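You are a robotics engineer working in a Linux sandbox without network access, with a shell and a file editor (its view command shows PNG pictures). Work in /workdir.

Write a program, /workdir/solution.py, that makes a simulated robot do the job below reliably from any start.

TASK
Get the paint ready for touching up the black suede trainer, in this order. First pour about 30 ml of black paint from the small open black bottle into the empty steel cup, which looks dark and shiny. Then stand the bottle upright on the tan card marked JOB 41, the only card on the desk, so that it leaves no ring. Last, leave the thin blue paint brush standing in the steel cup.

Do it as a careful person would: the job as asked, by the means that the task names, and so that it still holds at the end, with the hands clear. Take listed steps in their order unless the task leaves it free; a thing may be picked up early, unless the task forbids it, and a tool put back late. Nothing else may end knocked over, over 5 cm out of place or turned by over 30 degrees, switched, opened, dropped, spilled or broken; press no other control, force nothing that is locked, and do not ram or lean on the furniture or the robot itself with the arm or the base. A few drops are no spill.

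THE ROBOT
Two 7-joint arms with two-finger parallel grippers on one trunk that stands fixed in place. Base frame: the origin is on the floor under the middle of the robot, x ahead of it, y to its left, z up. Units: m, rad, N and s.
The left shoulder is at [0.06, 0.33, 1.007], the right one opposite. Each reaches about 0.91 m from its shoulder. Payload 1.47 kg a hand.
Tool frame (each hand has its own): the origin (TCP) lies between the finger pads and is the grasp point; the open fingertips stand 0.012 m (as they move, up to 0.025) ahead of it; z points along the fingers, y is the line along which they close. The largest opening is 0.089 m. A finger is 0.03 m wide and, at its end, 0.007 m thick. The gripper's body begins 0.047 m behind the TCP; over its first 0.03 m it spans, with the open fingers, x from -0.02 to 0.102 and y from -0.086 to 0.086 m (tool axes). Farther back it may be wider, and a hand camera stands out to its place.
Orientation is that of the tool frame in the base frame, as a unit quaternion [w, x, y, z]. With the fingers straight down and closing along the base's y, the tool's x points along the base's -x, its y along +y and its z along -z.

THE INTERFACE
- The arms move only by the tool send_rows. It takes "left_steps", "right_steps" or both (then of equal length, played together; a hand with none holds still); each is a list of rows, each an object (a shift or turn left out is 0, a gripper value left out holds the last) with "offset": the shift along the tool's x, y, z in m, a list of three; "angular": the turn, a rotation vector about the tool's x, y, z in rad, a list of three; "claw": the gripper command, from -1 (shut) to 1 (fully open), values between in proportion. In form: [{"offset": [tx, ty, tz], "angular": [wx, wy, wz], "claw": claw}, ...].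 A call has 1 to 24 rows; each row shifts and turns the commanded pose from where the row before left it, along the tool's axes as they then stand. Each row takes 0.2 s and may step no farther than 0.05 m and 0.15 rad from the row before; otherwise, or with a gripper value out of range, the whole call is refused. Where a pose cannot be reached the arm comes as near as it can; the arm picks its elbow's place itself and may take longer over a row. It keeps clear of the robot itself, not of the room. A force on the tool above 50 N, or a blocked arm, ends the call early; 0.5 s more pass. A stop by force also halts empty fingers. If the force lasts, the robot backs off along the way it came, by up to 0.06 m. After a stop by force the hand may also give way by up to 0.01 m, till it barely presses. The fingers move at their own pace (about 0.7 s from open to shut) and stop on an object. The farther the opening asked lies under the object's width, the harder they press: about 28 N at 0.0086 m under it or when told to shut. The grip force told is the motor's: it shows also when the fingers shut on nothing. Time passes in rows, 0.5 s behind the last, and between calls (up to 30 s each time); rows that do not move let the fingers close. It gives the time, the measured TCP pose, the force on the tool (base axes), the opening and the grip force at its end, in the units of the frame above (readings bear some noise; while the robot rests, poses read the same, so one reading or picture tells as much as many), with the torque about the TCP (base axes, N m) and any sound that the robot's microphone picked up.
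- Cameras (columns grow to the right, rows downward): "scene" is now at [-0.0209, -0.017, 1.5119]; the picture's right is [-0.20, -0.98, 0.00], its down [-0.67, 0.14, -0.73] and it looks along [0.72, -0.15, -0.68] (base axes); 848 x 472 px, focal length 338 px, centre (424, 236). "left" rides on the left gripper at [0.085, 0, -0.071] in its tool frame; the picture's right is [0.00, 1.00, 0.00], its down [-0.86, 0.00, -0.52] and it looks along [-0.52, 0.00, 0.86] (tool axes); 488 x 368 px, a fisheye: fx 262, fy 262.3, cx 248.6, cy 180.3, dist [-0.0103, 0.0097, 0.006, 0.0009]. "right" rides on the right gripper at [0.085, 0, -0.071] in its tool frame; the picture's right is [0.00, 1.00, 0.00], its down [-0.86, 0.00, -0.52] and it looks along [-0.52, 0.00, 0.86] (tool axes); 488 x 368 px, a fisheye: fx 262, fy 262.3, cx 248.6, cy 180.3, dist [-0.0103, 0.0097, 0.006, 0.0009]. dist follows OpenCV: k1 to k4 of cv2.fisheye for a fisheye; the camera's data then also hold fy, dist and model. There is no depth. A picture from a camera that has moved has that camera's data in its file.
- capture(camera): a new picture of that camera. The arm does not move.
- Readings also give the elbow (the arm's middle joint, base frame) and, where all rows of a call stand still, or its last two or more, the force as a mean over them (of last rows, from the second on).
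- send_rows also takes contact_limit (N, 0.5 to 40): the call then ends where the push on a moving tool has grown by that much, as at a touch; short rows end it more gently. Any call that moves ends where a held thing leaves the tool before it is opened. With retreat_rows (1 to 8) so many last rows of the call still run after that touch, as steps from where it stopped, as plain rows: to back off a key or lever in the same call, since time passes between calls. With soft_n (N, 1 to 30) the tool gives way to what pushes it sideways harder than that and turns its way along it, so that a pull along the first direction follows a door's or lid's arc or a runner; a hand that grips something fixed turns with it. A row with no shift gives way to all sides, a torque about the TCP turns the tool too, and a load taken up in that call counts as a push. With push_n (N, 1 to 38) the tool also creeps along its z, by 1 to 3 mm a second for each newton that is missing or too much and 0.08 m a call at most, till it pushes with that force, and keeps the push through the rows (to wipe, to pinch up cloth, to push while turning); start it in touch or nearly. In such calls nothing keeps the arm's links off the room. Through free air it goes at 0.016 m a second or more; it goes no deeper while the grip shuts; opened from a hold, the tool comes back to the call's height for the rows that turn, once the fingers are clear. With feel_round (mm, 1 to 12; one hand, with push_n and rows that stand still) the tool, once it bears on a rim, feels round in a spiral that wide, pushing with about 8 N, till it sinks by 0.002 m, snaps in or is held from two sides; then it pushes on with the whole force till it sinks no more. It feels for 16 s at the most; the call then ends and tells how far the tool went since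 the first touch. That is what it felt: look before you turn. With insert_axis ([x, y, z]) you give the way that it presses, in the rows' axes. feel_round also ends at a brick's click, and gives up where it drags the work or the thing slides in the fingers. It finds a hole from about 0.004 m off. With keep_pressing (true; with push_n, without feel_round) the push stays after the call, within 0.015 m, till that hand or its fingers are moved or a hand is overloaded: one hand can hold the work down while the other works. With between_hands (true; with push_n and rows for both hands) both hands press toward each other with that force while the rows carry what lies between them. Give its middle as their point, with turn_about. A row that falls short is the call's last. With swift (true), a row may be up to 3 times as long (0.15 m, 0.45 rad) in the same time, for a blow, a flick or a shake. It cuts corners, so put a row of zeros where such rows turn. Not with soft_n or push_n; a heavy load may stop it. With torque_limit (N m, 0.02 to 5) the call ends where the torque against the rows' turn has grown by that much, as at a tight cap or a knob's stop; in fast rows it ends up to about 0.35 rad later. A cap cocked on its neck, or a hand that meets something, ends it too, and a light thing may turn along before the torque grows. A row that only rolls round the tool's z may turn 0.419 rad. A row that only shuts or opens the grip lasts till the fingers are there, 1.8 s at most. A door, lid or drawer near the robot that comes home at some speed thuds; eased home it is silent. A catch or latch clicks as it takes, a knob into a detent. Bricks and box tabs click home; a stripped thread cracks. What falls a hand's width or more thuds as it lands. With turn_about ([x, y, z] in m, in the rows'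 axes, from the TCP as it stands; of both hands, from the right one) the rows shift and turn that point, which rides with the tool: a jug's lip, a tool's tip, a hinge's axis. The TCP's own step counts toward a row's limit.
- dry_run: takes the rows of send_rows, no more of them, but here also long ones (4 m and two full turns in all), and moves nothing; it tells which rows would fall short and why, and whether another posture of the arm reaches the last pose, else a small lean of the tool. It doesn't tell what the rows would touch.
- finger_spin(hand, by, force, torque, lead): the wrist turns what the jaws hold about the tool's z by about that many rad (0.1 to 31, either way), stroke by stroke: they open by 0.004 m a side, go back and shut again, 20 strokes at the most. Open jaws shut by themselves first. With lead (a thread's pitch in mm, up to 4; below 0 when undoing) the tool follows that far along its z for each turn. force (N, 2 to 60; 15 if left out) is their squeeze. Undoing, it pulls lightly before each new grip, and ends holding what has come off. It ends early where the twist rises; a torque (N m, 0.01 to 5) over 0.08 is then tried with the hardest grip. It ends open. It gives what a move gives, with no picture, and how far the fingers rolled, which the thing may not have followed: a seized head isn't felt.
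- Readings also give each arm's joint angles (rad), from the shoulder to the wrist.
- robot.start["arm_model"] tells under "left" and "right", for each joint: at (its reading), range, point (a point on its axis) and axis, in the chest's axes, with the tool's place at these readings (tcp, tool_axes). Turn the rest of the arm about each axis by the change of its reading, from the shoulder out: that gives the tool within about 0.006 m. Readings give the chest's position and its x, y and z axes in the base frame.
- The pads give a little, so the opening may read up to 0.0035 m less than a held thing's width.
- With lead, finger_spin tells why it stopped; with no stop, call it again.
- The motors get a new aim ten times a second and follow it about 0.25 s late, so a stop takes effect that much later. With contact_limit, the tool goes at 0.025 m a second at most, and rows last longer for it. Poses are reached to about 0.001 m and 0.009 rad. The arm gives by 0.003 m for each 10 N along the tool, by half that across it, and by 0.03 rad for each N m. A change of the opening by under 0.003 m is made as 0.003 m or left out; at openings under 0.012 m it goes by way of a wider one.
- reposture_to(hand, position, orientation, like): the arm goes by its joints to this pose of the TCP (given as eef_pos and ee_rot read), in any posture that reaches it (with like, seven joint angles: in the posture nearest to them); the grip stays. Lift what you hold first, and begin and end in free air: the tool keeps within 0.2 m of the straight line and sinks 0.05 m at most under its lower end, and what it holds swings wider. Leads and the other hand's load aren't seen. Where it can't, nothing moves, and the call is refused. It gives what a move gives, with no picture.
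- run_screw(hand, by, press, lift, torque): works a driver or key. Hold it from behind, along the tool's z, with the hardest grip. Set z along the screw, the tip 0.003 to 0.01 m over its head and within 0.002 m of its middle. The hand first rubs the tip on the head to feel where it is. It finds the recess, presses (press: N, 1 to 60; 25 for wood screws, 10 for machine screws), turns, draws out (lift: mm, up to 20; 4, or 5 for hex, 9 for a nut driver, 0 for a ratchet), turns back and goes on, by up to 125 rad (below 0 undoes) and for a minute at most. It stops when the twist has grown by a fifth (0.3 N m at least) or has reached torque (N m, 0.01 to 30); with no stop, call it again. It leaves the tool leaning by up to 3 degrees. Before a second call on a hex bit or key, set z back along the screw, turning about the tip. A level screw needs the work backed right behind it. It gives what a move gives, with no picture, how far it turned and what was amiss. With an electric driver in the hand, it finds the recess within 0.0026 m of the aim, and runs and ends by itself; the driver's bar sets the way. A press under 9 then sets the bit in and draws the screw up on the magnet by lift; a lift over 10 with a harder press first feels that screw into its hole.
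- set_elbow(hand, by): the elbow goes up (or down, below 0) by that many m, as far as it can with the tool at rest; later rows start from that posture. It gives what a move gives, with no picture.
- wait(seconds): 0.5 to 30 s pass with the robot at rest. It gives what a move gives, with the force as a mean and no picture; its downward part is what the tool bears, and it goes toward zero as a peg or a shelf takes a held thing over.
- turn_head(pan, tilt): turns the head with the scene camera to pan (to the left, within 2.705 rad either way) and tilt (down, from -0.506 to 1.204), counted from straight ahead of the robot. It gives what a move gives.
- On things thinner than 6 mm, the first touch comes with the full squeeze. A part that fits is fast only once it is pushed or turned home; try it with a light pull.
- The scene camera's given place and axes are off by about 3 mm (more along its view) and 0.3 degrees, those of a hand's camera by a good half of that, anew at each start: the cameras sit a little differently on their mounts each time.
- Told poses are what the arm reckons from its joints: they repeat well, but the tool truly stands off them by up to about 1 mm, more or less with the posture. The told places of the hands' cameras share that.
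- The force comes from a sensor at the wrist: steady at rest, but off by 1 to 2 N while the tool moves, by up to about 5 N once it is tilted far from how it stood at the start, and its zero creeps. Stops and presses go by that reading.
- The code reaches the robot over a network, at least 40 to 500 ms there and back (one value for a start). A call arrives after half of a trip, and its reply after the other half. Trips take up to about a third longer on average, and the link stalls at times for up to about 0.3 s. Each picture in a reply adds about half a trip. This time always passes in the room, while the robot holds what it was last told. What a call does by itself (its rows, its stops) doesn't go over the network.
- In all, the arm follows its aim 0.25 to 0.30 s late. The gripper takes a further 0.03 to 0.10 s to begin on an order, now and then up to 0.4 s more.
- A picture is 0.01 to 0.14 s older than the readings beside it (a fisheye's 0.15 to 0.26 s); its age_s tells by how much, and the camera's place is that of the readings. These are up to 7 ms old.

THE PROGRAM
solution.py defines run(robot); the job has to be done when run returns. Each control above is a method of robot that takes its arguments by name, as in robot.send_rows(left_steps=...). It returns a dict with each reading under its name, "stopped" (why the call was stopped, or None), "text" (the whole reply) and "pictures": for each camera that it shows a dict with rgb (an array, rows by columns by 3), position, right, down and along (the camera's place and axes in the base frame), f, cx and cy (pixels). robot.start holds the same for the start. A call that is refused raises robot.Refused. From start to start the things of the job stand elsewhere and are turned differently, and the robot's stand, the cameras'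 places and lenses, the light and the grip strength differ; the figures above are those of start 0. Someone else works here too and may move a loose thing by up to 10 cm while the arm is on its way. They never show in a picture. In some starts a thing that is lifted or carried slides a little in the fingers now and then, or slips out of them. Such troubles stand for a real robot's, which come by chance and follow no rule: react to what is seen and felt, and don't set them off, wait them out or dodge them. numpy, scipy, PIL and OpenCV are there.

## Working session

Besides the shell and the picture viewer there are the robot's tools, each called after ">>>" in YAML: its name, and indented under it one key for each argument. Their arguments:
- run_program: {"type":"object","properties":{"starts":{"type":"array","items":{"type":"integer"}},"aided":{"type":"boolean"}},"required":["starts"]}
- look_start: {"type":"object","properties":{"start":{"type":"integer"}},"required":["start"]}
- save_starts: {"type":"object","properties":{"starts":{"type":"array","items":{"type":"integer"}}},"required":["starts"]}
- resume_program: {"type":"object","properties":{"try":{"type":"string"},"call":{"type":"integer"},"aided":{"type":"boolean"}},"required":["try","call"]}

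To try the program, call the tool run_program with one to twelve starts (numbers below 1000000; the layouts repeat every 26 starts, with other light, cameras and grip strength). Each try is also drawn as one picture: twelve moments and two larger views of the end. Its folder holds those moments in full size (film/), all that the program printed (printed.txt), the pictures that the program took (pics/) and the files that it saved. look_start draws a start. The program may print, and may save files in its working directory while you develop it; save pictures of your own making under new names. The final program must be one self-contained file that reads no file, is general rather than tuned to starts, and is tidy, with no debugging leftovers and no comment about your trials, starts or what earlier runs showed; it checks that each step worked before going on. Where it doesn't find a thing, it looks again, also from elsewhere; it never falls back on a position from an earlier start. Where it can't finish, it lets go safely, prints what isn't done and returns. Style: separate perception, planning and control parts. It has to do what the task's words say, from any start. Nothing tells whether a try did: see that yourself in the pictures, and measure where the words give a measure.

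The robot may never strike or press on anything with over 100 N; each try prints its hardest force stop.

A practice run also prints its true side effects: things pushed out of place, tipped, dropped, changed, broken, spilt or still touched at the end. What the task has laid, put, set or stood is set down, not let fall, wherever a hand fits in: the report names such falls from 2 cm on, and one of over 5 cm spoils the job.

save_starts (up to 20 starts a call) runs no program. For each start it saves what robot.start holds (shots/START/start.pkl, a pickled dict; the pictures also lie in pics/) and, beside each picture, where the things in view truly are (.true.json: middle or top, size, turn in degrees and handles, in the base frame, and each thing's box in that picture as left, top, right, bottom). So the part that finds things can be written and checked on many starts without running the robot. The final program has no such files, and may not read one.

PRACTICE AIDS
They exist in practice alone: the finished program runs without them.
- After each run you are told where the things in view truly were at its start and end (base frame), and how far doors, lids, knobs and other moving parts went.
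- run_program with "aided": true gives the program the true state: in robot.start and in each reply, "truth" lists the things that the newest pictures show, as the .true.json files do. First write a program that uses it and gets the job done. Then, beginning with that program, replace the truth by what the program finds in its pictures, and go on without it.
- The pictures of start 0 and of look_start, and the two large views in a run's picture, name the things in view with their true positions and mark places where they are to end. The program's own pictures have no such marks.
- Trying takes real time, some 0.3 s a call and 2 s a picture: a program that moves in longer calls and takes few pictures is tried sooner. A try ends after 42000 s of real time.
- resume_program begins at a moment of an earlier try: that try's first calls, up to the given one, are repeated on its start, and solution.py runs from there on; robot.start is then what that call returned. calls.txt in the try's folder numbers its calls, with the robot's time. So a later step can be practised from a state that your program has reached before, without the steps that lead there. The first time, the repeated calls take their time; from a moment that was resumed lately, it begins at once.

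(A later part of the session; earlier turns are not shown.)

```bash
cd /workdir; cat dev/build.sh; cat dev/both.sh; wc -l src/*.py; diff -r dev/src_037 src | head -300
```

```text
#!/bin/bash
cd /workdir; python3 - "$@" <<'P'
import glob,sys
parts=[open(f).read().strip('\n') for f in sorted(glob.glob('src/*.py'))]+[open(f'dev/{a}.py').read() for a in sys.argv[1:]]
open('solution.py','w').write('\n\n\n'.join(parts)+'\n')
P
python3 -m py_compile solution.py && rm -rf __pycache__; wc -l solution.py
#!/bin/bash
# usage: both.sh "layouts a" "layouts b" args...
export OMP_NUM_THREADS=1 OPENBLAS_NUM_THREADS=1; cd /workdir/dev; a=$1; b=$2; shift 2
[ "$a" = all ] && a="0 1 2 3 4 5 6 7 8 9 10 11 12" && b="13 14 15 16 17 18 19 20 21 22 23 24 25"
timeout 560 python3 fake.py $a "$@" > /tmp/a.txt 2>&1 & timeout 560 python3 fake.py $b "$@" > /tmp/b.txt 2>&1; wait; cat /tmp/a.txt /tmp/b.txt | cut -c1-200 | tail -40
  147 src/a_head.py
  519 src/b_perception.py
  417 src/c_planning.py
  682 src/d_control.py
 1765 total
diff -r dev/src_037/a_head.py src/a_head.py
10c10
< from itertools import product
---
> from itertools import cycle, islice, product
diff -r dev/src_037/b_perception.py src/b_perception.py
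159a160,163
> def sum_around(cells, size):
>     return np.rint(ndimage.uniform_filter(cells.astype(np.float32), size, mode="constant") * size ** cells.ndim)
> 
> 
161c165,167
<     """The desk's height, where its top is, and how high things stand on or beside it."""
---
>     """The desk's height, where its top is, and how high things stand on or beside it.
> 
>     Stray points, and specks that float far from everything else, are false matches and are left out."""
178c184,185
<         solid = (hits > 0) & (ndimage.uniform_filter(hits, 3, mode="constant") * 27 >= 8)
---
>         solid = (hits > 0) & (sum_around(hits, 3) >= 8)
>         solid &= sum_around(solid, 31) >= 30
diff -r dev/src_037/d_control.py src/d_control.py
150c150
< TRIES = 4
---
> TRIES, SWEEPS = 4, 3
164c164
<         self.lost, self.refuted = {"bottle", "cup", "card", "brush"}, []
---
>         self.lost, self.refuted, self.sweeps = {"bottle", "cup", "card", "brush"}, [], cycle(range(SWEEPS))
223c223
<         """Map the desk with both empty hands' cameras, from more places until no thing is missing."""
---
>         """Map the desk with both empty hands' cameras, each time from other places, until no thing is missing."""
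225c225
<         for sweep in range(3):
---
>         for sweep in islice(self.sweeps, SWEEPS):
296,297c296,297
<     def grip_bottle(self, hand, grip):
<         """Come down around the bottle, and if it is still there, grip and lift it; tells whether it did.
---
>     def reach_around_bottle(self, hand, grip):
>         """Come down around the bottle, the last stretch by where its mouth shows; gives its foot, or None.
299,300c299
<         Where the fingers meet something low beside it, they grip a little higher.
<         A bottle that slides down to its neck is stood back at once."""
---
>         Where the fingers meet something low beside it, they stay a little higher."""
302,308c301,314
<         if hand.travel([grip], GENTLE, touch=3.0):
<             grip = grip.raised_to(hand.pose.p[2] + 0.005)
<             if grip.p[2] > self.desk.z + HIGHEST_GRIP:
<                 return False
<             hand.travel([grip], GENTLE)
<         expected = Pose(hand.pose.local(self.bottle), hand.pose.R.T)
<         if refit_bottle(hand.look(), expected, np.inf) is None or not hand.grip(0.042, 0.052):
---
>         if hand.travel([grip.shifted(0.012 * UP)], GENTLE, touch=3.0):
>             return None
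>         seen = refit_bottle(hand.look(), Pose(hand.pose.local(self.bottle), hand.pose.R.T), np.inf)
>         foot = None if seen is None else hand.pose.world(seen.p)
>         if foot is None or gap(foot, self.bottle) > 0.008:
>             return None
>         if hand.travel([grip.shifted(foot - self.bottle)], GENTLE, touch=3.0):
>             hand.travel([hand.pose.shifted(0.005 * UP)], GENTLE)
>         return foot if hand.pose.p[2] < foot[2] + HIGHEST_GRIP else None
> 
>     def grip_bottle(self, hand, grip):
>         """Grip and lift the bottle; tells whether it did. One that slides down to its neck is stood back at once."""
>         foot = self.reach_around_bottle(hand, grip)
>         if foot is None or not hand.grip(0.042, 0.052):
310a317,318
>         grip = hand.pose
>         expected = Pose(grip.local(foot), grip.R.T)
501c509
<             if mouth_shift(self.gripped, self.held) > (0.022 if self.wet else 0.006) and regrips < 2:
---
>             if mouth_shift(self.gripped, self.held) > (0.022 if self.wet else 0.012) and regrips < 2:
```

```bash
cd /workdir; cat src/a_head.py src/d_control.py
```

```text
"""Pour 30 ml of paint into the steel cup, stand the bottle on the card, put the brush in the cup.

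Three parts follow the shared sizes and geometry: perception (pictures to places and levels),
planning (places to checked paths) and control (paths to robot calls, and the job's steps).
"""
from contextlib import suppress
from copy import copy
from dataclasses import dataclass, replace
from functools import partial
from itertools import cycle, islice, product
from typing import Callable

import cv2
import numpy as np
from scipy import ndimage
from scipy.spatial.transform import Rotation

# ======================================================================================
# Sizes of the things and of the hand (m, ml), and shared geometry
# ======================================================================================

BOTTLE_RADIUS, BOTTLE_HEIGHT, BOTTLE_SHOULDER = 0.024, 0.074, 0.051
MOUTH_RADIUS, LIP_RADIUS = 0.015, 0.0175
CUP_RADIUS, CUP_HEIGHT, CUP_FLOOR, RIM_RADIUS = 0.027, 0.092, 0.003, 0.0263
BOTTLE_INSIDE = ((0.003, BOTTLE_SHOULDER, 0.062, BOTTLE_HEIGHT), (0.0215, 0.0215, MOUTH_RADIUS, MOUTH_RADIUS))
CUP_INSIDE = ((CUP_FLOOR, CUP_HEIGHT), (0.0227, 0.0257))
CARD_SIZE, CARD_THICKNESS = np.array([0.110, 0.075]), 0.002
BRUSH_LENGTH, HANDLE_LENGTH, BRUSH_RADIUS = 0.185, 0.144, 0.0035
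POURING_HEAD = 0.004
WANTED_ML = 30.0

FULL_OPENING = 0.0888
CAMERA_AT = np.array([0.085, 0.0, -0.071])
PINCH_AT = np.array([0.0, 0.0, 0.0215])
SIDES = {"left": 1, "right": -1}
UP = np.array([0.0, 0.0, 1.0])


class Trouble(Exception):
    """A step did not work; the text says what is wrong."""


def unit(v):
    v = np.asarray(v, float)
    return v / np.maximum(np.linalg.norm(v, axis=-1, keepdims=True), 1e-12)


def level(heading):
    """Level unit vector(s) with this heading."""
    return np.stack([np.cos(heading), np.sin(heading), np.zeros_like(heading)], -1)


def heading_of(v):
    return float(np.arctan2(v[1], v[0]))


def at_height(point, z):
    return np.array([point[0], point[1], z])


def gap(a, b):
    """Level distance between two points, or between each of many points and one."""
    return np.linalg.norm(a[..., :2] - b[..., :2], axis=-1)


def turn(vector):
    return Rotation.from_rotvec(vector).as_matrix()


def frame(first, second):
    """Axes (columns): the first along this unit vector, the second as near along the other as can be."""
    second = unit(second - first * (second @ first))
    return np.column_stack([first, second, np.cross(first, second)])


def circle(count):
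    return level(np.arange(count) * 2 * np.pi / count)


@dataclass
class Pose:
    """Place and axes (columns) of a tool in the base frame."""
    p: np.ndarray
    R: np.ndarray

    def world(self, local):
        return self.p + np.asarray(local) @ self.R.T

    def local(self, world):
        return (np.asarray(world) - self.p) @ self.R

    def shifted(self, by):
        return Pose(self.p + by, self.R)

    def raised_to(self, z):
        return Pose(at_height(self.p, max(z, self.p[2])), self.R)

    def turn_to(self, other):
        """Rotation vector, in this pose's axes, that leads to the other's axes."""
        return Rotation.from_matrix(self.R.T @ other.R).as_rotvec()

    def toward(self, other, share):
        return Pose(self.p + share * (other.p - self.p), self.R @ turn(share * self.turn_to(other)))

    @staticmethod
    def holding(local, world, R):
        """The pose with axes R that brings a point riding on the tool to a place."""
        return Pose(np.asarray(world) - R @ local, R)


def aimed(heading, pitch):
    """Tool axes: fingers along heading and pitched down, closing level, the camera on top."""
    ahead = level(heading)
    z = ahead * np.cos(pitch) - UP * np.sin(pitch)
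    x = ahead * np.sin(pitch) + UP * np.cos(pitch)
    return np.column_stack([x, np.cross(z, x), z])


def slices(inside):
    """Heights and radii of thin slices through a vessel, and the slices' thickness."""
    heights, thickness = np.linspace(inside[0][0], inside[0][-1], 400, retstep=True)
    return heights, np.interp(heights, *inside), thickness


def cup_holds(height):
    """The ml in the cup when it is filled to this height over the desk."""
    heights, radii, thickness = slices(CUP_INSIDE)
    return float(np.sum(np.pi * radii ** 2, where=heights < height) * thickness * 1e6)


def bottle_keeps(tilt):
    """The most ml that stay in the bottle at this tilt; the thick paint stands a little over the lip."""
    heights, radii, thickness = slices(BOTTLE_INSIDE)
    surface = MOUTH_RADIUS - ((BOTTLE_HEIGHT - heights) * np.cos(tilt) + POURING_HEAD) / np.sin(tilt)
    dry = np.clip(surface / radii, -1, 1)
    return float(np.sum(radii ** 2 * (np.arccos(dry) - dry * np.sqrt(1 - dry ** 2))) * thickness * 1e6)


def fingertip_reach(opening):
    """How far the fingertips stand ahead of the TCP."""
    return float(np.interp(opening, [0.02, 0.048, 0.07, FULL_OPENING], [0.025, 0.023, 0.018, 0.012]))


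def knuckle_span(opening):
    return 0.057 + 0.33 * opening


# ======================================================================================
# Control: one hand
# ======================================================================================

FREE, CARRY, GENTLE, POURING, FEELING = (0.04, 0.12), (0.022, 0.08), (0.01, 0.05), (0.004, 0.018), (0.0015, 0.02)


class Slipped(Trouble):
    """What a hand held has left it."""


class Sliding(Trouble):
    """What a hand holds has slid to a narrower part."""


class NoWay(Trouble):
    """No clear path was found for a move."""


def paced(poses, pace):
    """The path cut into calls, each a list of poses one row apart, eased at both ends.

    pace is the longest shift and turn of a row."""
    lengths = [max(np.linalg.norm(b.p - a.p) / pace[0], np.linalg.norm(a.turn_to(b)) / pace[1], 1e-6)
               for a, b in zip(poses, poses[1:])]
    marks = np.concatenate([[0], np.cumsum(lengths)])
    calls = int(np.ceil(marks[-1] / 20))
    rows = int(np.ceil(marks[-1] / calls)) + 3
    weights = np.minimum(np.minimum(np.arange(rows) + 1, rows - np.arange(rows)), 4)
    for call in range(calls):
        along = np.interp((call + np.cumsum(weights) / weights.sum()) * marks[-1] / calls, marks, np.arange(len(marks)))
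        legs = np.minimum(along.astype(int), len(lengths) - 1)
        yield [poses[leg].toward(poses[leg + 1], at - leg) for leg, at in zip(legs, along)]


def rows_between(poses):
    return [{"offset": a.local(b.p).tolist(), "angular": a.turn_to(b).tolist()} for a, b in zip(poses, poses[1:])]


class Hand:
    """One arm with its gripper and camera. Both hands share the newest readings."""

    def __init__(self, robot, name, readings):
        self.robot, self.name, self.readings = robot, name, readings
        self.chain = Chain(readings["arm_model"][name], np.array(readings["chest position"]))
        self.load_width = None

    def _reading(self, what):
        return np.array(self.readings[f"{self.name}_{what}"], float)

    @property
    def pose(self):
        return Pose(self._reading("eef_pos"), Rotation.from_quat(np.roll(self._reading("ee_rot"), -1)).as_matrix())

    @property
    def joints(self):
        return self._reading("joint angles")

    @property
    def width(self):
        return float(self._reading("gripper_width"))

    def _call(self, control, **arguments):
        try:
            reply = getattr(self.robot, control)(**arguments)
        except self.robot.Refused as refusal:
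            raise Trouble(f"the robot refused {control}: {refusal}") from None
        self.readings.update(reply)
        return reply

    def _send(self, rows, **options):
        return self._call("send_rows", **{f"{self.name}_steps": rows}, **options)["stopped"]

    def _check_load(self):
        if self.load_width is None:
            return
        if self.width < 0.5 * self.load_width:
            self.load_width = None
            raise Slipped(f"the {self.name} hand lost what it held")
        if self.width < self.load_width - 0.004:
            self.load_width = self.width
            raise Sliding(f"the {self.name} hand is losing its hold")

    def can_follow(self, poses):
        reply = self.robot.dry_run(**{f"{self.name}_steps": rows_between([self.pose] + poses)})
        return "every row is in reach" in reply

    def travel(self, poses, pace, touch=None):
        """Go through the poses; with touch (N), end at a contact and tell whether there was one."""
        for leg in paced([self.pose] + poses, pace):
            stopped = self._send(rows_between([self.pose] + leg), **({"contact_limit": touch} if touch else {}))
            if stopped and self.load_width is not None:
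                self.wait(0.8)
            self._check_load()
            if stopped and touch:
                return True
            if stopped:
                raise Trouble(f"the {self.name} hand was stopped: {stopped}")
        if np.linalg.norm(self.pose.p - poses[-1].p) > 0.01:
            raise Trouble(f"the {self.name} hand fell short of its aim")
        return False

    def rise(self, pose):
        """Go up to a pose; where the arm is too short for that, to one nearer to the shoulder."""
        back = -level(self.chain.facing(pose.p))
        ways = ([self.pose.toward(pose, 0.4), pose.shifted(by * back)] for by in (0.0, 0.06, 0.12, 0.2))
        self.travel(next(filter(self.can_follow, ways), [pose]), GENTLE)

    def reposture(self, pose):
        """Swing the empty hand through free air to a pose in an easy posture; where that is refused, go straight."""
        try:
            self._call("reposture_to", hand=self.name, position=pose.p.tolist(),
                       orientation=np.roll(Rotation.from_matrix(pose.R).as_quat(), 1).tolist(),
                       like=self.chain.easy_posture(pose.p[None], pose.R[None])[0].tolist())
        except Trouble:
            self.travel([pose], FREE)

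    def swing_elbow(self, joints):
        """Bring the elbow to where it is with these joints, while the tool stays at rest."""
        rise = float(self.chain.elbow(joints)[2] - self.chain.elbow(self.joints)[2])
        if abs(rise) > 0.02:
            self._call("set_elbow", hand=self.name, by=rise)
            self._check_load()

    def open_to(self, opening):
        self.load_width = None
        self._send([{"claw": min(2 * opening / FULL_OPENING - 1, 1.0)}])

    def grip(self, narrowest, widest):
        """Shut the fingers; tells whether they stopped on something that wide."""
        self._send([{"claw": -1.0}])
        self.load_width = self.width if narrowest < self.width < widest else None
        return self.load_width is not None

    def wait(self, seconds):
        self._call("wait", seconds=seconds)
        self._check_load()

    def look(self):
        return View(self._call("capture", camera=self.name)["pictures"][self.name], self.pose)

    def look_past_fingers(self, *others):
        return self.look().without(finger_parts(self.width) + list(others))


# ======================================================================================
# Control: the job
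# ======================================================================================

TRIES, SWEEPS = 4, 3
GRIP_HEIGHT, FETCH_HEIGHT, HIGHEST_GRIP = 0.036, 0.044, 0.052
FETCH_PITCHES = {np.radians(pitch): abs(pitch - 44) / 20 for pitch in (33, 40, 47, 54)}
POUR_PITCHES = {np.radians(pitch): abs(pitch - 42) / 8 for pitch in (37, 42, 47)}
SAFE_TILT, FULLEST_ML, DRAINING = np.radians(42), 70.0, 0.85


class Job:
    """What is known of the things, which hand holds what, and the steps that change that."""

    def __init__(self, robot):
        readings = dict(robot.start)
        self.hands = [Hand(robot, name, readings) for name in SIDES]
        self.desk = self.room = self.card = self.brush = self.bottle = self.cup = None
        self.lost, self.refuted, self.sweeps = {"bottle", "cup", "card", "brush"}, [], cycle(range(SWEEPS))
        self.holder = self.held = self.gripped = self.pinched = None
        self.poured, self.left_at_most, self.wet = 0.0, FULLEST_ML, False

    # ---- Shared moves ----

    def spheres(self, hand, opening=None):
        """Spheres that fill the hand and what it holds."""
        spheres = hand_spheres(hand.width if opening is None else opening)
        if hand is not self.holder:
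            return spheres
        return np.vstack([spheres, bottle_spheres(self.held) if self.held else brush_spheres(self.pinched)])

    def plan(self, hand, options, opening=None, ignoring=()):
        """The best option that the arm confirms it can follow; its elbow is made ready for it."""
        ignoring = [*ignoring, "bottle"] if self.held else ignoring
        spheres = self.spheres(hand, opening)
        for joints in (hand.joints, None):
            for option in ranked(options, hand.chain, self.room, spheres, ignoring, hand.pose, joints)[:10]:
                hand.swing_elbow(option.joints)
                if hand.can_follow(option.poses):
                    return option
        raise NoWay(f"the {hand.name} hand has no clear way")

    def rest(self, hand):
        """Take the empty hand up and out of the way, into an easy posture."""
        home = rest_pose(SIDES[hand.name])
        if np.linalg.norm(hand.pose.p - home.p) > 0.02:
            try:
                hand.travel(self.plan(hand, rest_options(hand.chain, hand.pose, self.desk)).poses, FREE)
            except NoWay:
                hand.rise(hand.pose.raised_to(home.p[2]))
                hand.reposture(home)
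        if hand.joints[Chain.FLIPPING].min() < 0:
            hand.reposture(home)

    def nearest_hand(self, *points):
        return min(self.hands, key=lambda hand: max(gap(hand.chain.shoulder, point) for point in points))

    def look_around_load(self, hand):
        return hand.look_past_fingers(*([bottle_outline(self.held)] if self.held else []))

    # ---- Finding things ----

    def note_bottle(self, foot):
        self.bottle = foot
        self.room.track("bottle", foot, BOTTLE_RADIUS, BOTTLE_HEIGHT)

    def note_cup(self, foot):
        self.cup = foot
        self.room.track("cup", foot, CUP_RADIUS, CUP_HEIGHT)

    def likeliest(self, views, ring, least):
        """The foot under the best such ring, rather at a place that no near look has ruled out; or None."""
        sightings = [(all(gap(centre, place) > 0.02 for place in self.refuted), score, centre)
                     for centre, score in search_ring(views, ring, self.desk) if score > least]
        return at_height(max(sightings, key=lambda sighting: sighting[:2])[2], self.desk.z) if sightings else None

    def survey(self):
        """Map the desk with both empty hands' cameras, each time from other places, until no thing is missing."""
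        views = []
        for sweep in islice(self.sweeps, SWEEPS):
            for hand in self.hands:
                poses = survey_poses(SIDES[hand.name], sweep)
< truncated lines 376-521 >
...ottle(down)
        raise Trouble("there is no free spot for the bottle")

    def set_bottle_aside(self):
        """Free the hand; a bottle that has been poured from goes on the card if it can, as it may leave a ring."""
        if self.wet and "card" not in self.lost:
            with suppress(NoWay):
                return self.stand_on_card()
        if self.held:
            self.park_bottle(self.nearest_hand(self.cup, self.card.centre))

    def pour_pitches(self, hand):
        """The grip's pitches from which this hand can both pour and reach the card, with their costs."""
        costs = {}
        for pitch, cost in POUR_PITCHES.items():
            held = in_hand(pitch, GRIP_HEIGHT)
            spheres = np.vstack([hand_spheres(2 * BOTTLE_RADIUS), bottle_spheres(held)])
            steps = [(pour_options(hand.chain, held, self.cup, np.radians(98)), ["bottle", "cup"]),
                     (bottle_stand_options(hand.chain, held, self.card.centre, self.card.leeway()), ["bottle"])]
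            bests = [ranked(options, hand.chain, self.room, spheres, ignoring) for options, ignoring in steps]
            costs[pitch] = cost - sum(0.5 * best[0].score if best else -3.0 for best in bests)
        return costs

    def hold_bottle(self):
        """Get the bottle into the hand that reaches the cup and the card, if need be by way of the other."""
        pourer = self.nearest_hand(self.cup, self.card.centre)
        other = next(hand for hand in self.hands if hand is not pourer)
        too_far = gap(pourer.chain.shoulder, self.bottle) > max(gap(other.chain.shoulder, self.bottle), 0.65)
        if self.holder is None and too_far:
            self.pick_bottle(other, FETCH_PITCHES, FETCH_HEIGHT)
        if self.holder is other:
            self.park_bottle(pourer)
        if self.holder is None:
            self.rest(other)
            self.pick_bottle(pourer, self.pour_pitches(pourer), GRIP_HEIGHT)
        return pourer

    # ---- Step 1: pouring ----

    def view_into_cup(self, shunned):
        """A picture down the cup's far wall, and its heading, which is none of those shunned."""
        hand = self.holder
        option = self.plan(hand, [option for option in gauge_options(hand.chain, self.held, self.cup)
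                                  if all(abs(option.detail - heading) > 0.2 for heading in shunned)])
        hand.travel(option.poses[:1], CARRY)
        hand.travel(option.poses[1:], GENTLE)
        hand.wait(1.5)
        view = hand.look()
        hand.travel(option.poses[:1], GENTLE)
        return view, option.detail

    def read_level(self, most):
        """The ml in the cup; a reading that does not fit what was poured needs a second one that agrees."""
        headings, readings = [], []
        for _ in range(TRIES):
            view, heading = self.view_into_cup(headings)
            headings.append(heading)
            self.check_grip(view)
            cup = find_ring(view, CUP_RIM, self.desk, self.cup, 0.03)
            if cup is None:
                self.sight_cup(self.holder)
                continue
            self.note_cup(cup)
            ml = paint_in_cup(view, cup) if self.wet else 0.0
            if ml is not None:
                if self.poured - 3 < ml < most + 3 or any(abs(ml - other) < 4 for other in readings):
                    return ml
                readings.append(ml)
        raise Trouble("the paint's level in the cup does not show")

    def plan_pour(self, tilt):
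        """The best way to tip the bottle that far, or else nearly; and how far that is."""
        hand = self.holder
        for reachable in tilt - np.radians([0, 4]):
            with suppress(NoWay):
                options = pour_options(hand.chain, self.held, self.cup, reachable)
                return self.plan(hand, options, ignoring=["cup"]).detail, reachable
        raise NoWay("there is no clear way to tip the bottle")

    def let_run(self, pour, now, tilt):
        """Tip on to this tilt and let the paint run; a bottle seen to swing forward in the fingers is eased back.

        Gives the tilt at which the tool ends."""
        hand, aim = self.holder, tilt
        for pause in (0.0, 1.5, 1.5):
            seen = refit_bottle(hand.look(), self.held, least=0.3) or self.held
            swing = tilt_of(hand.pose, seen) - tilt_of(hand.pose, self.held)
            if tilt - swing < aim - 0.035:
                aim = tilt - swing
            if aim != now:
                hand.travel(pour.between(now, aim), POURING if aim > now else CARRY)
            now = aim
            if pause:
                hand.wait(pause)
        return now

    def tip_bottle(self, tilt, wary):
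        """Tip the bottle over the cup, let the paint run and tip it back; gives the tool's pose as the paint ran.

        If wary, it turns back before any paint flows where the cup or the grip has shifted, and gives None."""
        hand, deepest = self.holder, None
        pour, tilt = self.plan_pour(tilt)
        hand.travel([pour.at(POUR_TILTS[0])], CARRY)
        hand.travel(pour.between(POUR_TILTS[0], SAFE_TILT), GENTLE)
        view = hand.look()
        held, cup = refit_bottle(view, self.held) or self.held, find_ring(view, CUP_RIM, self.desk, self.cup, 0.03)
        steady = np.linalg.norm(held.turn_to(self.held)) < 0.06 and cup is not None and gap(cup, self.cup) < 0.008
        if steady or not wary:
            self.wet, onset = True, max(min(tilt_to_keep(self.left_at_most), tilt) - 0.12, SAFE_TILT)
            hand.travel(pour.between(SAFE_TILT, onset), GENTLE)
            hand.travel(pour.between(onset, tilt - 0.1), POURING)
            tilt = self.let_run(pour, tilt - 0.1, tilt)
            deepest = hand.pose
            hand.travel(pour.between(tilt, tilt - 0.25), GENTLE)
            hand.wait(1.5)
            hand.travel(pour.between(tilt - 0.25, SAFE_TILT), GENTLE)
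        hand.travel(pour.between(SAFE_TILT, POUR_TILTS[0]), GENTLE)
        return deepest

    def pour(self):
        """Pour in portions that stop short of the amount, reading the cup's level after each.

        A bottle that has swung in the fingers meanwhile is taken to have kept more rather than less."""
        self.sight_cup(self.hold_bottle())
        most, deepest, regrips, halts = FULLEST_ML, None, 0, 0
        for rounds_left in range(3 * TRIES, -1, -1):
            before, most = self.held, self.read_level(most)
            kept = max(bottle_keeps(tilt_of(deepest, held)) for held in (before, self.held)) if deepest else np.inf
            self.left_at_most = min(self.left_at_most - (most - self.poured), kept)
            self.poured, missing, deepest = most, WANTED_ML - most, None
            emptied = self.left_at_most < 1.0 or not rounds_left
            if missing < (5.0 if emptied else 2.0):
                print(f"About {self.poured:.0f} ml are in the cup.")
                return
            if emptied:
                break
            if mouth_shift(self.gripped, self.held) > (0.022 if self.wet else 0.012) and regrips < 2:
                regrips += 1
                self.set_bottle_aside()
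                self.sight_cup(self.hold_bottle())
                continue
            portion = missing / DRAINING if self.wet else missing
            deepest = self.tip_bottle(tilt_to_keep(self.left_at_most - portion), wary=halts < 2)
            most, halts = (most + portion + 4.0, 0) if deepest else (most, halts + 1)
        raise Trouble(f"only {self.poured:.0f} ml are in the cup")

    # ---- Step 2: the card ----

    def stand_on_card(self):
        for _ in range(TRIES):
            hand = self.hold_bottle()
            near = self.card.centre
            self.card = self.sight(hand, "card", near, lambda view: find_card([view], self.desk, near))
            self.check_grip()
            option = self.plan_to_stand(self.card.centre, self.card.leeway())
            above, down = option.poses
            hand.travel([above], CARRY)
            hand.travel([down.shifted(0.04 * UP)], GENTLE)
            view = hand.look()
            self.check_grip(view)
            down = option.detail(self.held)
            if (card_has_moved(view.without(finger_parts(hand.width) + [bottle_outline(self.held)]), self.card)
                    or not hand.can_follow([down, down.raised_to(self.desk.z + LOOK_HEIGHT)])):
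                hand.travel([above], CARRY)
                continue
            self.lower_bottle(down)
            foot = find_ring(hand.look_past_fingers(), BOTTLE_MOUTH, self.desk, self.bottle)
            if foot is None:
                hand.travel([above], CARRY)
                self.sight_bottle(hand)
            else:
                self.note_bottle(foot)
            if self.card.margin(self.bottle) > BOTTLE_RADIUS:
                self.rest(hand)
                return
        raise Trouble("the bottle does not stand on the card")

    # ---- Step 3: the brush ----

    def pick_brush(self):
        """Take the brush with the hand that can best bring it on to the cup."""
        def rating(hand):
            options = ranked(brush_pick_options(hand.chain, self.brush, self.cup), hand.chain, self.room,
                             hand_spheres(BRUSH_OPENING), (), hand.pose, hand.joints)
            return options[0].score if options else -np.inf

        hand = max(self.hands, key=rating)
        for _ in range(TRIES):
            near = self.brush.at(BRUSH_LENGTH / 2)
            self.brush = self.sight(hand, "brush", near, lambda view: find_brush([view], near[2]))
            option = self.plan(hand, brush_pick_options(hand.chain, self.brush, self.cup), BRUSH_OPENING)
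            hand.travel(option.poses[:2], FREE)
            hand.open_to(0.04)
            blocked = hand.travel([option.poses[2].shifted(0.04 * UP)], GENTLE, touch=4.0)
            brush = None if blocked else refit_brush(hand.look_past_fingers(), self.brush)
            pinched = brush is not None and self.pinch_brush(hand, brush, brush_grip(brush, *option.detail))
            hand.travel([option.poses[1]], GENTLE)
            if pinched:
                return
        self.lost.add("brush")
        raise Trouble("the brush could not be gripped")

    def pinch_brush(self, hand, brush, grip):
        """Feel for what the brush lies on and pinch its handle there; tells whether it did."""
        hand.open_to(BRUSH_OPENING)
        hand.travel([grip.shifted(0.03 * UP), grip.shifted(0.012 * UP)], GENTLE, touch=3.0)
        hand.travel([grip.shifted(-0.012 * UP)], FEELING, touch=1.5)
        if not hand.grip(0.0015, 0.011):
            hand.open_to(BRUSH_OPENING)
            return False
        way = unit(brush.seen_from(grip).way * [1, 0, 1])
        self.holder, self.brush, self.pinched = hand, brush, Brush(PINCH_AT - BRUSH_GRIP * way, way)
        return True

    def check_pinch(self):
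        """See how the brush sits in the fingers now; tells how far its tip has swung since the last look."""
        before, self.pinched = self.pinched, pinched_brush(self.holder.look()) or self.pinched
        return abs(self.pinched.at(BRUSH_LENGTH)[2] - before.at(BRUSH_LENGTH)[2])

    def release_brush(self):
        hand = self.holder
        hand.open_to(0.03)
        self.holder = self.pinched = None
        hand.travel([hand.pose.shifted(0.06 * (0.3 * UP - hand.pose.R[:, 2]))], GENTLE)
        hand.travel([hand.pose.raised_to(self.desk.z + TRANSIT_HEIGHT)], CARRY)

    def lay_brush_back(self):
        poses = self.plan(self.holder, brush_back_options(self.pinched, self.brush)).poses
        self.holder.travel(poses[:2], CARRY)
        self.holder.travel([poses[2].shifted(-0.012 * UP)], GENTLE, touch=2.0)
        self.release_brush()

    def stand_brush(self):
        def standing(view):
            cup = find_ring(view, CUP_RIM, self.desk, self.cup)
            return cup if cup is not None and brush_stands_in(view, cup) else None

        if self.holder is None:
            self.pick_brush()
        hand = self.holder
        self.check_pinch()
        self.sight_cup(hand)
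        for _ in range(TRIES):
            poses = self.plan(hand, brush_cup_options(hand.chain, self.pinched, self.cup), ignoring=["cup"]).poses
            hand.travel(poses[:1], CARRY)
            hand.travel(poses[1:2], CARRY)
            if self.check_pinch() < 0.006:
                break
        hand.travel(poses[2:], GENTLE, touch=2.0)
        if hand.pose.world(self.pinched.at(BRUSH_LENGTH))[2] > self.desk.z + 0.03:
            raise Trouble("the brush did not go down into the cup")
        self.release_brush()
        self.room.track("brush", self.cup, 0.05, BRUSH_LENGTH)
        hand.open_to(BOTTLE_OPENING)
        if standing(hand.look_past_fingers()) is None:
            self.sight(hand, "brush", self.cup - 0.05 * level(hand.chain.facing(self.cup)), standing)
        self.rest(hand)

    # ---- Going on after trouble ----

    def withdraw(self):
        """Take the hands up into free air, a held bottle upright."""
        for hand in sorted(self.hands, key=lambda hand: hand is not self.holder) if self.desk else []:
            pose = hand.pose.raised_to(self.desk.z + TRANSIT_HEIGHT)
            hand.rise(righted(pose, self.held) if hand is self.holder and self.held else pose)

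    def clear_hands(self):
        if self.held:
            self.set_bottle_aside()
        elif self.pinched:
            self.lay_brush_back()
        for hand in self.hands if self.desk else []:
            self.rest(hand)

    def goes_through(self, *actions):
        """Do the actions in turn; tells whether all went well."""
        try:
            for action in actions:
                action()
            return True
        except Trouble as trouble:
            print(f"Trouble: {trouble}.")
            if isinstance(trouble, Slipped):
                self.lost.add("bottle" if self.held else "brush")
                self.holder = self.held = self.pinched = None
            return False

    def attempt(self, step):
        """Do a step. After trouble try again as things are held, and then with free hands and a new survey."""
        for failures in range(TRIES):
            actions = [self.withdraw] if failures else []
            if self.lost or failures > (1 if self.holder else 0):
                actions += [self.clear_hands, self.survey]
            if self.goes_through(*actions, step):
                return True
        return False


def run(robot):
    job = Job(robot)
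    steps = {"pour the paint into the cup": job.pour,
             "stand the bottle on the card": job.stand_on_card,
             "stand the brush in the cup": job.stand_brush}
    for done, step in enumerate(steps.values()):
        if not job.attempt(step):
            if not any(job.goes_through(job.withdraw, job.clear_hands) for _ in range(2)):
                print("The hands could not be cleared safely.")
            print("Not done: " + "; ".join(list(steps)[done:]) + ".")
            return
    print("Done.")
```

```bash
cd /workdir; sed -n 220,378p src/d_control.py
```

```text
        return at_height(max(sightings, key=lambda sighting: sighting[:2])[2], self.desk.z) if sightings else None

    def survey(self):
        """Map the desk with both empty hands' cameras, each time from other places, until no thing is missing."""
        views = []
        for sweep in islice(self.sweeps, SWEEPS):
            for hand in self.hands:
                poses = survey_poses(SIDES[hand.name], sweep)
                hand.open_to(FULL_OPENING)
                hand.reposture(poses[0])
                views.append(hand.look_past_fingers())
                for pose in poses[1:]:
                    hand.travel([pose], FREE)
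                    views.append(hand.look_past_fingers())
                hand.travel([rest_pose(SIDES[hand.name])], FREE)
            self.desk = DeskMap(views)
            self.room = Room(self.desk)
            found = {"bottle": self.likeliest(views, MOUTH_EDGE, 0.45), "cup": self.likeliest(views, CUP_RIM, 0.35),
                     "card": find_card(views, self.desk), "brush": find_brush(views, self.desk.z + 0.01)}
            for name in [name for name in self.lost if found[name] is not None]:
                setattr(self, name, found[name])
                self.lost.remove(name)
            if not self.lost:
                self.note_bottle(self.bottle)
                self.note_cup(self.cup)
                self.room.bare(self.card, self.brush)
                return
        raise Trouble("not found: " + ", ".join(sorted(self.lost)))

    def sight(self, hand, name, near, find):
        """What find makes of a picture of the place, taken from somewhere else each time it makes nothing of it."""
        options = look_options(hand.chain, near, self.desk, self.held, self.pinched)
        for _ in range(TRIES):
            option = self.plan(hand, options)
            hand.travel(option.poses, CARRY if hand is self.holder else FREE)
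            found = find(self.look_around_load(hand))
            if found is not None:
                return found
            options = [other for other in options if gap(other.poses[-1].p, option.poses[-1].p) > 0.04]
        self.lost.add(name)
        self.refuted.append(near)
        raise Trouble(f"the {name} was not found")

    def sight_bottle(self, hand):
        near = self.bottle
        self.note_bottle(self.sight(hand, "bottle", near, lambda view: find_ring(view, BOTTLE_MOUTH, self.desk, near)))

    def sight_cup(self, hand):
        near = self.cup
        self.note_cup(self.sight(hand, "cup", near, lambda view: find_ring(view, CUP_RIM, self.desk, near)))

    # ---- Moving the bottle ----

    def pick_bottle(self, hand, pitch_costs, height):
        """Take the bottle from above and lift it clear of the desk; after a miss, from another side."""
        hand.open_to(BOTTLE_OPENING)
        missed = []
        for _ in range(TRIES):
            options = bottle_pick_options(hand.chain, self.bottle, pitch_costs, height, missed)
            above, grip = self.plan(hand, options, ignoring=["bottle"]).poses
            hand.travel([above], FREE)
            hand.travel([grip.raised_to(self.desk.z + LOOK_HEIGHT)], CARRY)
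            foot = find_ring(hand.look_past_fingers(), BOTTLE_MOUTH, self.desk, self.bottle)
            if foot is None:
                hand.travel([above], FREE)
                self.sight_bottle(hand)
                continue
            self.note_bottle(foot)
            if gap(foot, grip.p) < 0.015:
                if self.grip_bottle(hand, Pose(foot + height * UP, grip.R)):
                    return
                missed.append(heading_of(grip.R[:, 2]))
            hand.travel([hand.pose.raised_to(above.p[2])], CARRY)
        self.lost.add("bottle")
        raise Trouble("the bottle could not be gripped")

    def reach_around_bottle(self, hand, grip):
        """Come down around the bottle, the last stretch by where its mouth shows; gives its foot, or None.

        Where the fingers meet something low beside it, they stay a little higher."""
        hand.travel([grip.raised_to(self.desk.z + LOOK_HEIGHT - 0.01)], GENTLE)
        if hand.travel([grip.shifted(0.012 * UP)], GENTLE, touch=3.0):
            return None
        seen = refit_bottle(hand.look(), Pose(hand.pose.local(self.bottle), hand.pose.R.T), np.inf)
        foot = None if seen is None else hand.pose.world(seen.p)
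        if foot is None or gap(foot, self.bottle) > 0.008:
            return None
        if hand.travel([grip.shifted(foot - self.bottle)], GENTLE, touch=3.0):
            hand.travel([hand.pose.shifted(0.005 * UP)], GENTLE)
        return foot if hand.pose.p[2] < foot[2] + HIGHEST_GRIP else None

    def grip_bottle(self, hand, grip):
        """Grip and lift the bottle; tells whether it did. One that slides down to its neck is stood back at once."""
        foot = self.reach_around_bottle(hand, grip)
        if foot is None or not hand.grip(0.042, 0.052):
            hand.open_to(BOTTLE_OPENING)
            return False
        grip = hand.pose
        expected = Pose(grip.local(foot), grip.R.T)
        self.holder = hand
        self.held = self.gripped = refit_bottle(hand.look(), expected, np.inf) or expected
        with suppress(Sliding):
            hand.travel([grip.raised_to(self.desk.z + CARRY_HEIGHT)], GENTLE)
            return True
        hand.travel([grip], GENTLE, touch=2.5)
        self.release_bottle()
        return False

    def release_bottle(self):
        hand = self.holder
        self.note_bottle(at_height(hand.pose.world(self.held.p), self.desk.z))
        hand.open_to(BOTTLE_OPENING)
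        self.holder = self.held = None
        hand.travel([hand.pose.raised_to(self.desk.z + LOOK_HEIGHT)], GENTLE)

    def check_grip(self, view=None):
        """See how the bottle sits in the fingers now; tells how far its mouth has slid since the last look."""
        before, self.held = self.held, refit_bottle(view or self.holder.look(), self.held) or self.held
        return mouth_shift(before, self.held)

    def plan_to_stand(self, spot, leeway=np.zeros(3)):
        return self.plan(self.holder, bottle_stand_options(self.holder.chain, self.held, spot, leeway))

    def lower_bottle(self, down):
        """Stand the bottle on what lies under it, by touch, and take the hand up."""
        hand = self.holder
        hand.travel([down.shifted(0.04 * UP)], GENTLE)
        if hand.travel([down.shifted(0.012 * UP)], GENTLE, touch=3.0):
            hand.travel([hand.pose.shifted(0.008 * UP)], GENTLE)
        if not hand.travel([down.shifted(-0.015 * UP)], FEELING, touch=2.5) or hand.pose.p[2] > down.p[2] + 0.02:
            raise Trouble("the bottle did not come down on the desk")
        self.release_bottle()

    def park_bottle(self, taker):
        """Stand the held bottle on a bare spot from which that hand can take it."""
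        giver = self.holder
        rated = []
        avoiding = [(self.card.centre, 0.06), (self.brush.at(BRUSH_LENGTH / 2), 0.11)]
        for tried, spot in enumerate(free_spots(self.room, [giver.chain, taker.chain], avoiding)):
            if tried >= (8 if rated else 24):
                break
            putting = ranked(bottle_stand_options(giver.chain, self.held, spot), giver.chain, self.room,
                             self.spheres(giver, BOTTLE_OPENING), ["bottle"], giver.pose)
            taking = ranked(bottle_pick_options(taker.chain, spot, POUR_PITCHES, GRIP_HEIGHT), taker.chain, self.room,
                            hand_spheres(BOTTLE_OPENING), ["bottle"])
            if putting and taking:
                rated.append((min(putting[0].score, taking[0].score) - 0.15 * len(rated), spot))
        for _, spot in sorted(rated, key=lambda entry: -entry[0]):
            with suppress(NoWay):
                giver.travel(self.plan_to_stand(spot).poses[:1], CARRY)
                self.check_grip()
                above, down = self.plan_to_stand(spot).poses
                giver.travel([above], CARRY)
                return self.lower_bottle(down)
        raise Trouble("there is no free spot for the bottle")

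    def set_bottle_aside(self):
        """Free the hand; a bottle that has been poured from goes on the card if it can, as it may leave a ring."""
        if self.wet and "card" not in self.lost:
```

```bash
cd /workdir; dev/build.sh; awk 'length>120' solution.py | head; dev/both.sh all all
```

```text
1769 solution.py
 0 Done.     ml 31 t 349 cpu 18 el14 l: q2  0.60 q6  0.42 lim 0.23 sw  0.69..1.78 r: q2  0.49 q6  0.29 lim 0.32 sw  0.25..1.75 worst pick_brush 2.0
 1 Done.     ml 32 t 351 cpu 17 el14 l: q2  0.60 q6  0.28 lim 0.23 sw  0.61..2.00 r: q2  0.51 q6  0.54 lim 0.32 sw  0.51..1.75 worst rest -9.0
 2 Done.     ml 32 t 348 cpu 18 el13 l: q2  0.60 q6  0.32 lim 0.22 sw  0.65..2.08 r: q2  0.39 q6  0.41 lim 0.32 sw  0.38..1.75 worst pick_brush 2.1
 3 Done.     ml 33 t 342 cpu 17 el12 l: q2  0.60 q6  0.39 lim 0.23 sw  0.62..1.83 r: q2  0.60 q6  0.40 lim 0.32 sw  0.36..1.75 worst pick_brush 1.7
 4 Done.     ml 31 t 350 cpu 17 el14 l: q2  0.58 q6  0.40 lim 0.23 sw  0.62..1.43 r: q2  0.43 q6  0.29 lim 0.32 sw  0.37..1.87 worst pick_brush 1.3
 5 Done.     ml 31 t 335 cpu 14 el 9 l: q2  0.60 q6  0.40 lim 0.23 sw  0.59..1.77 r: q2  0.77 q6  0.32 lim 0.32 sw  0.82..1.75 worst pick_brush 2.6
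 6 Done.     ml 32 t 346 cpu 17 el12 l: q2  0.59 q6  0.35 lim 0.23 sw  0.63..1.81 r: q2  0.23 q6  0.25 lim 0.26 sw  0.24..1.75 worst pick_brush 2.6
 7 Done.     ml 31 t 346 cpu 16 el14 l: q2  0.60 q6  0.43 lim 0.23 sw  0.69..2.02 r: q2  0.35 q6  0.35 lim 0.32 sw  0.35..1.75 worst pick_brush 2.6
 8 Done.     ml 32 t 346 cpu 16 el12 l: q2  0.60 q6  0.43 lim 0.23 sw  0.69..1.82 r: q2  0.47 q6  0.42 lim 0.32 sw  0.36..1.75 worst pick_brush 2.0
 9 Done.     ml 31 t 343 cpu 16 el13 l: q2  0.60 q6  0.42 lim 0.23 sw  0.69..1.79 r: q2  0.55 q6  0.33 lim 0.32 sw  0.25..1.75 worst pick_brush 1.9
10 Done.     ml 31 t 353 cpu 15 el15 l: q2  0.60 q6  0.46 lim 0.23 sw  0.69..1.73 r: q2  0.53 q6  0.33 lim 0.32 sw  0.40..1.75 worst pick_brush 2.0
11 Done.     ml 33 t 331 cpu 17 el 7 l: q2  0.60 q6  0.41 lim 0.23 sw  0.62..1.71 r: q2  0.50 q6  0.30 lim 0.32 sw  0.50..1.75 worst pick_brush 2.6
12 Done.     ml 32 t 352 cpu 16 el14 l: q2  0.60 q6  0.39 lim 0.23 sw  0.69..1.62 r: q2  0.47 q6  0.38 lim 0.32 sw  0.35..1.80 worst pick_brush 0.7
13 Done.     ml 31 t 346 cpu 18 el12 l: q2  0.60 q6  0.45 lim 0.09 sw  0.69..2.27 r: q2  0.41 q6  0.41 lim 0.32 sw  0.39..1.75 worst pick_brush 1.2
14 Done.     ml 31 t 348 cpu 17 el14 l: q2  0.60 q6  0.44 lim 0.23 sw  0.69..1.82 r: q2  0.63 q6  0.52 lim 0.25 sw  0.60..1.75 worst pick_brush 2.6
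15 Done.     ml 31 t 349 cpu 18 el14 l: q2  0.58 q6  0.41 lim 0.23 sw  0.62..1.43 r: q2  0.38 q6  0.26 lim 0.32 sw  0.37..1.75 worst pick_brush 1.3
16 Done.     ml 32 t 345 cpu 17 el11 l: q2  0.60 q6  0.46 lim 0.23 sw  0.69..1.73 r: q2  0.54 q6  0.29 lim 0.32 sw  0.36..1.75 worst pick_brush 2.0
17 Done.     ml 31 t 346 cpu 17 el14 l: q2  0.60 q6  0.38 lim 0.23 sw  0.62..1.99 r: q2  0.44 q6  0.43 lim 0.31 sw  0.38..1.75 worst pick_brush 2.2
18 Done.     ml 32 t 347 cpu 15 el14 l: q2  0.60 q6  0.43 lim 0.23 sw  0.69..1.76 r: q2  0.46 q6  0.37 lim 0.32 sw  0.35..1.82 worst pick_brush 1.6
19 Done.     ml 32 t 343 cpu 16 el13 l: q2  0.60 q6  0.37 lim 0.23 sw  0.64..1.79 r: q2  0.37 q6  0.41 lim 0.32 sw  0.34..1.75 worst pick_brush 2.6
20 Done.     ml 32 t 343 cpu 16 el12 l: q2  0.60 q6  0.39 lim 0.23 sw  0.66..1.82 r: q2  0.36 q6  0.52 lim 0.20 sw  0.36..1.75 worst stand_on_c 1.8
21 Done.     ml 31 t 346 cpu 17 el13 l: q2  0.60 q6  0.43 lim 0.23 sw  0.69..1.77 r: q2  0.48 q6  0.40 lim 0.32 sw  0.35..1.82 worst pick_brush 1.6
22 Done.     ml 32 t 352 cpu 16 el15 l: q2  0.60 q6  0.44 lim 0.23 sw  0.69..1.73 r: q2  0.61 q6  0.41 lim 0.32 sw  0.38..1.77 worst pick_brush 1.5
23 Done.     ml 31 t 352 cpu 18 el16 l: q2  0.54 q6  0.35 lim 0.23 sw  0.44..1.89 r: q2  0.43 q6  0.49 lim 0.22 sw  0.41..1.75 worst pick_bottl 1.5
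24 Done.     ml 32 t 353 cpu 17 el14 l: q2  0.60 q6  0.39 lim 0.23 sw  0.69..1.77 r: q2  0.39 q6  0.40 lim 0.25 sw  0.34..1.93 worst pick_brush 0.7
25 Done.     ml 33 t 352 cpu 16 el13 l: q2  0.60 q6  0.39 lim 0.23 sw  0.69..1.77 r: q2  0.33 q6  0.33 lim 0.18 sw  0.27..1.75 worst pick_brush 2.0
```

```bash
cd /workdir; cp -r src dev/src_038; grep -n "worst" -B3 -A6 dev/fake.py | head -80
```

```text
150-    for h in S.SIDES:
151-        Q=np.array(r.Q[h]); ch=r.ch[h]; sw=swivel(ch,Q)
152-        txt+=f" {h[0]}: q2 {Q[:,1].min():5.2f} q6 {Q[:,5].min():5.2f} lim {np.minimum(Q-ch.low,ch.high-Q).min():.2f} sw {sw.min():5.2f}..{sw.max():.2f}"
153:    worst=min(RANKS,key=lambda x:x[1]); txt+=f" worst {worst[0][:10]} {worst[1]:.1f}"
154-    if r.wetdesk: txt+=' WETDESK'
155-    if r.short: txt+=f' short{r.short}'
156-    if r.maxtilt>0.7: txt+=' TILT'
157-    tr=[l[9:40] for l in lines if l.startswith('Trouble')]
158-    print(txt,*([len(tr),tr[0]] if tr else []),flush=True); return r
159-if __name__=='__main__':
```

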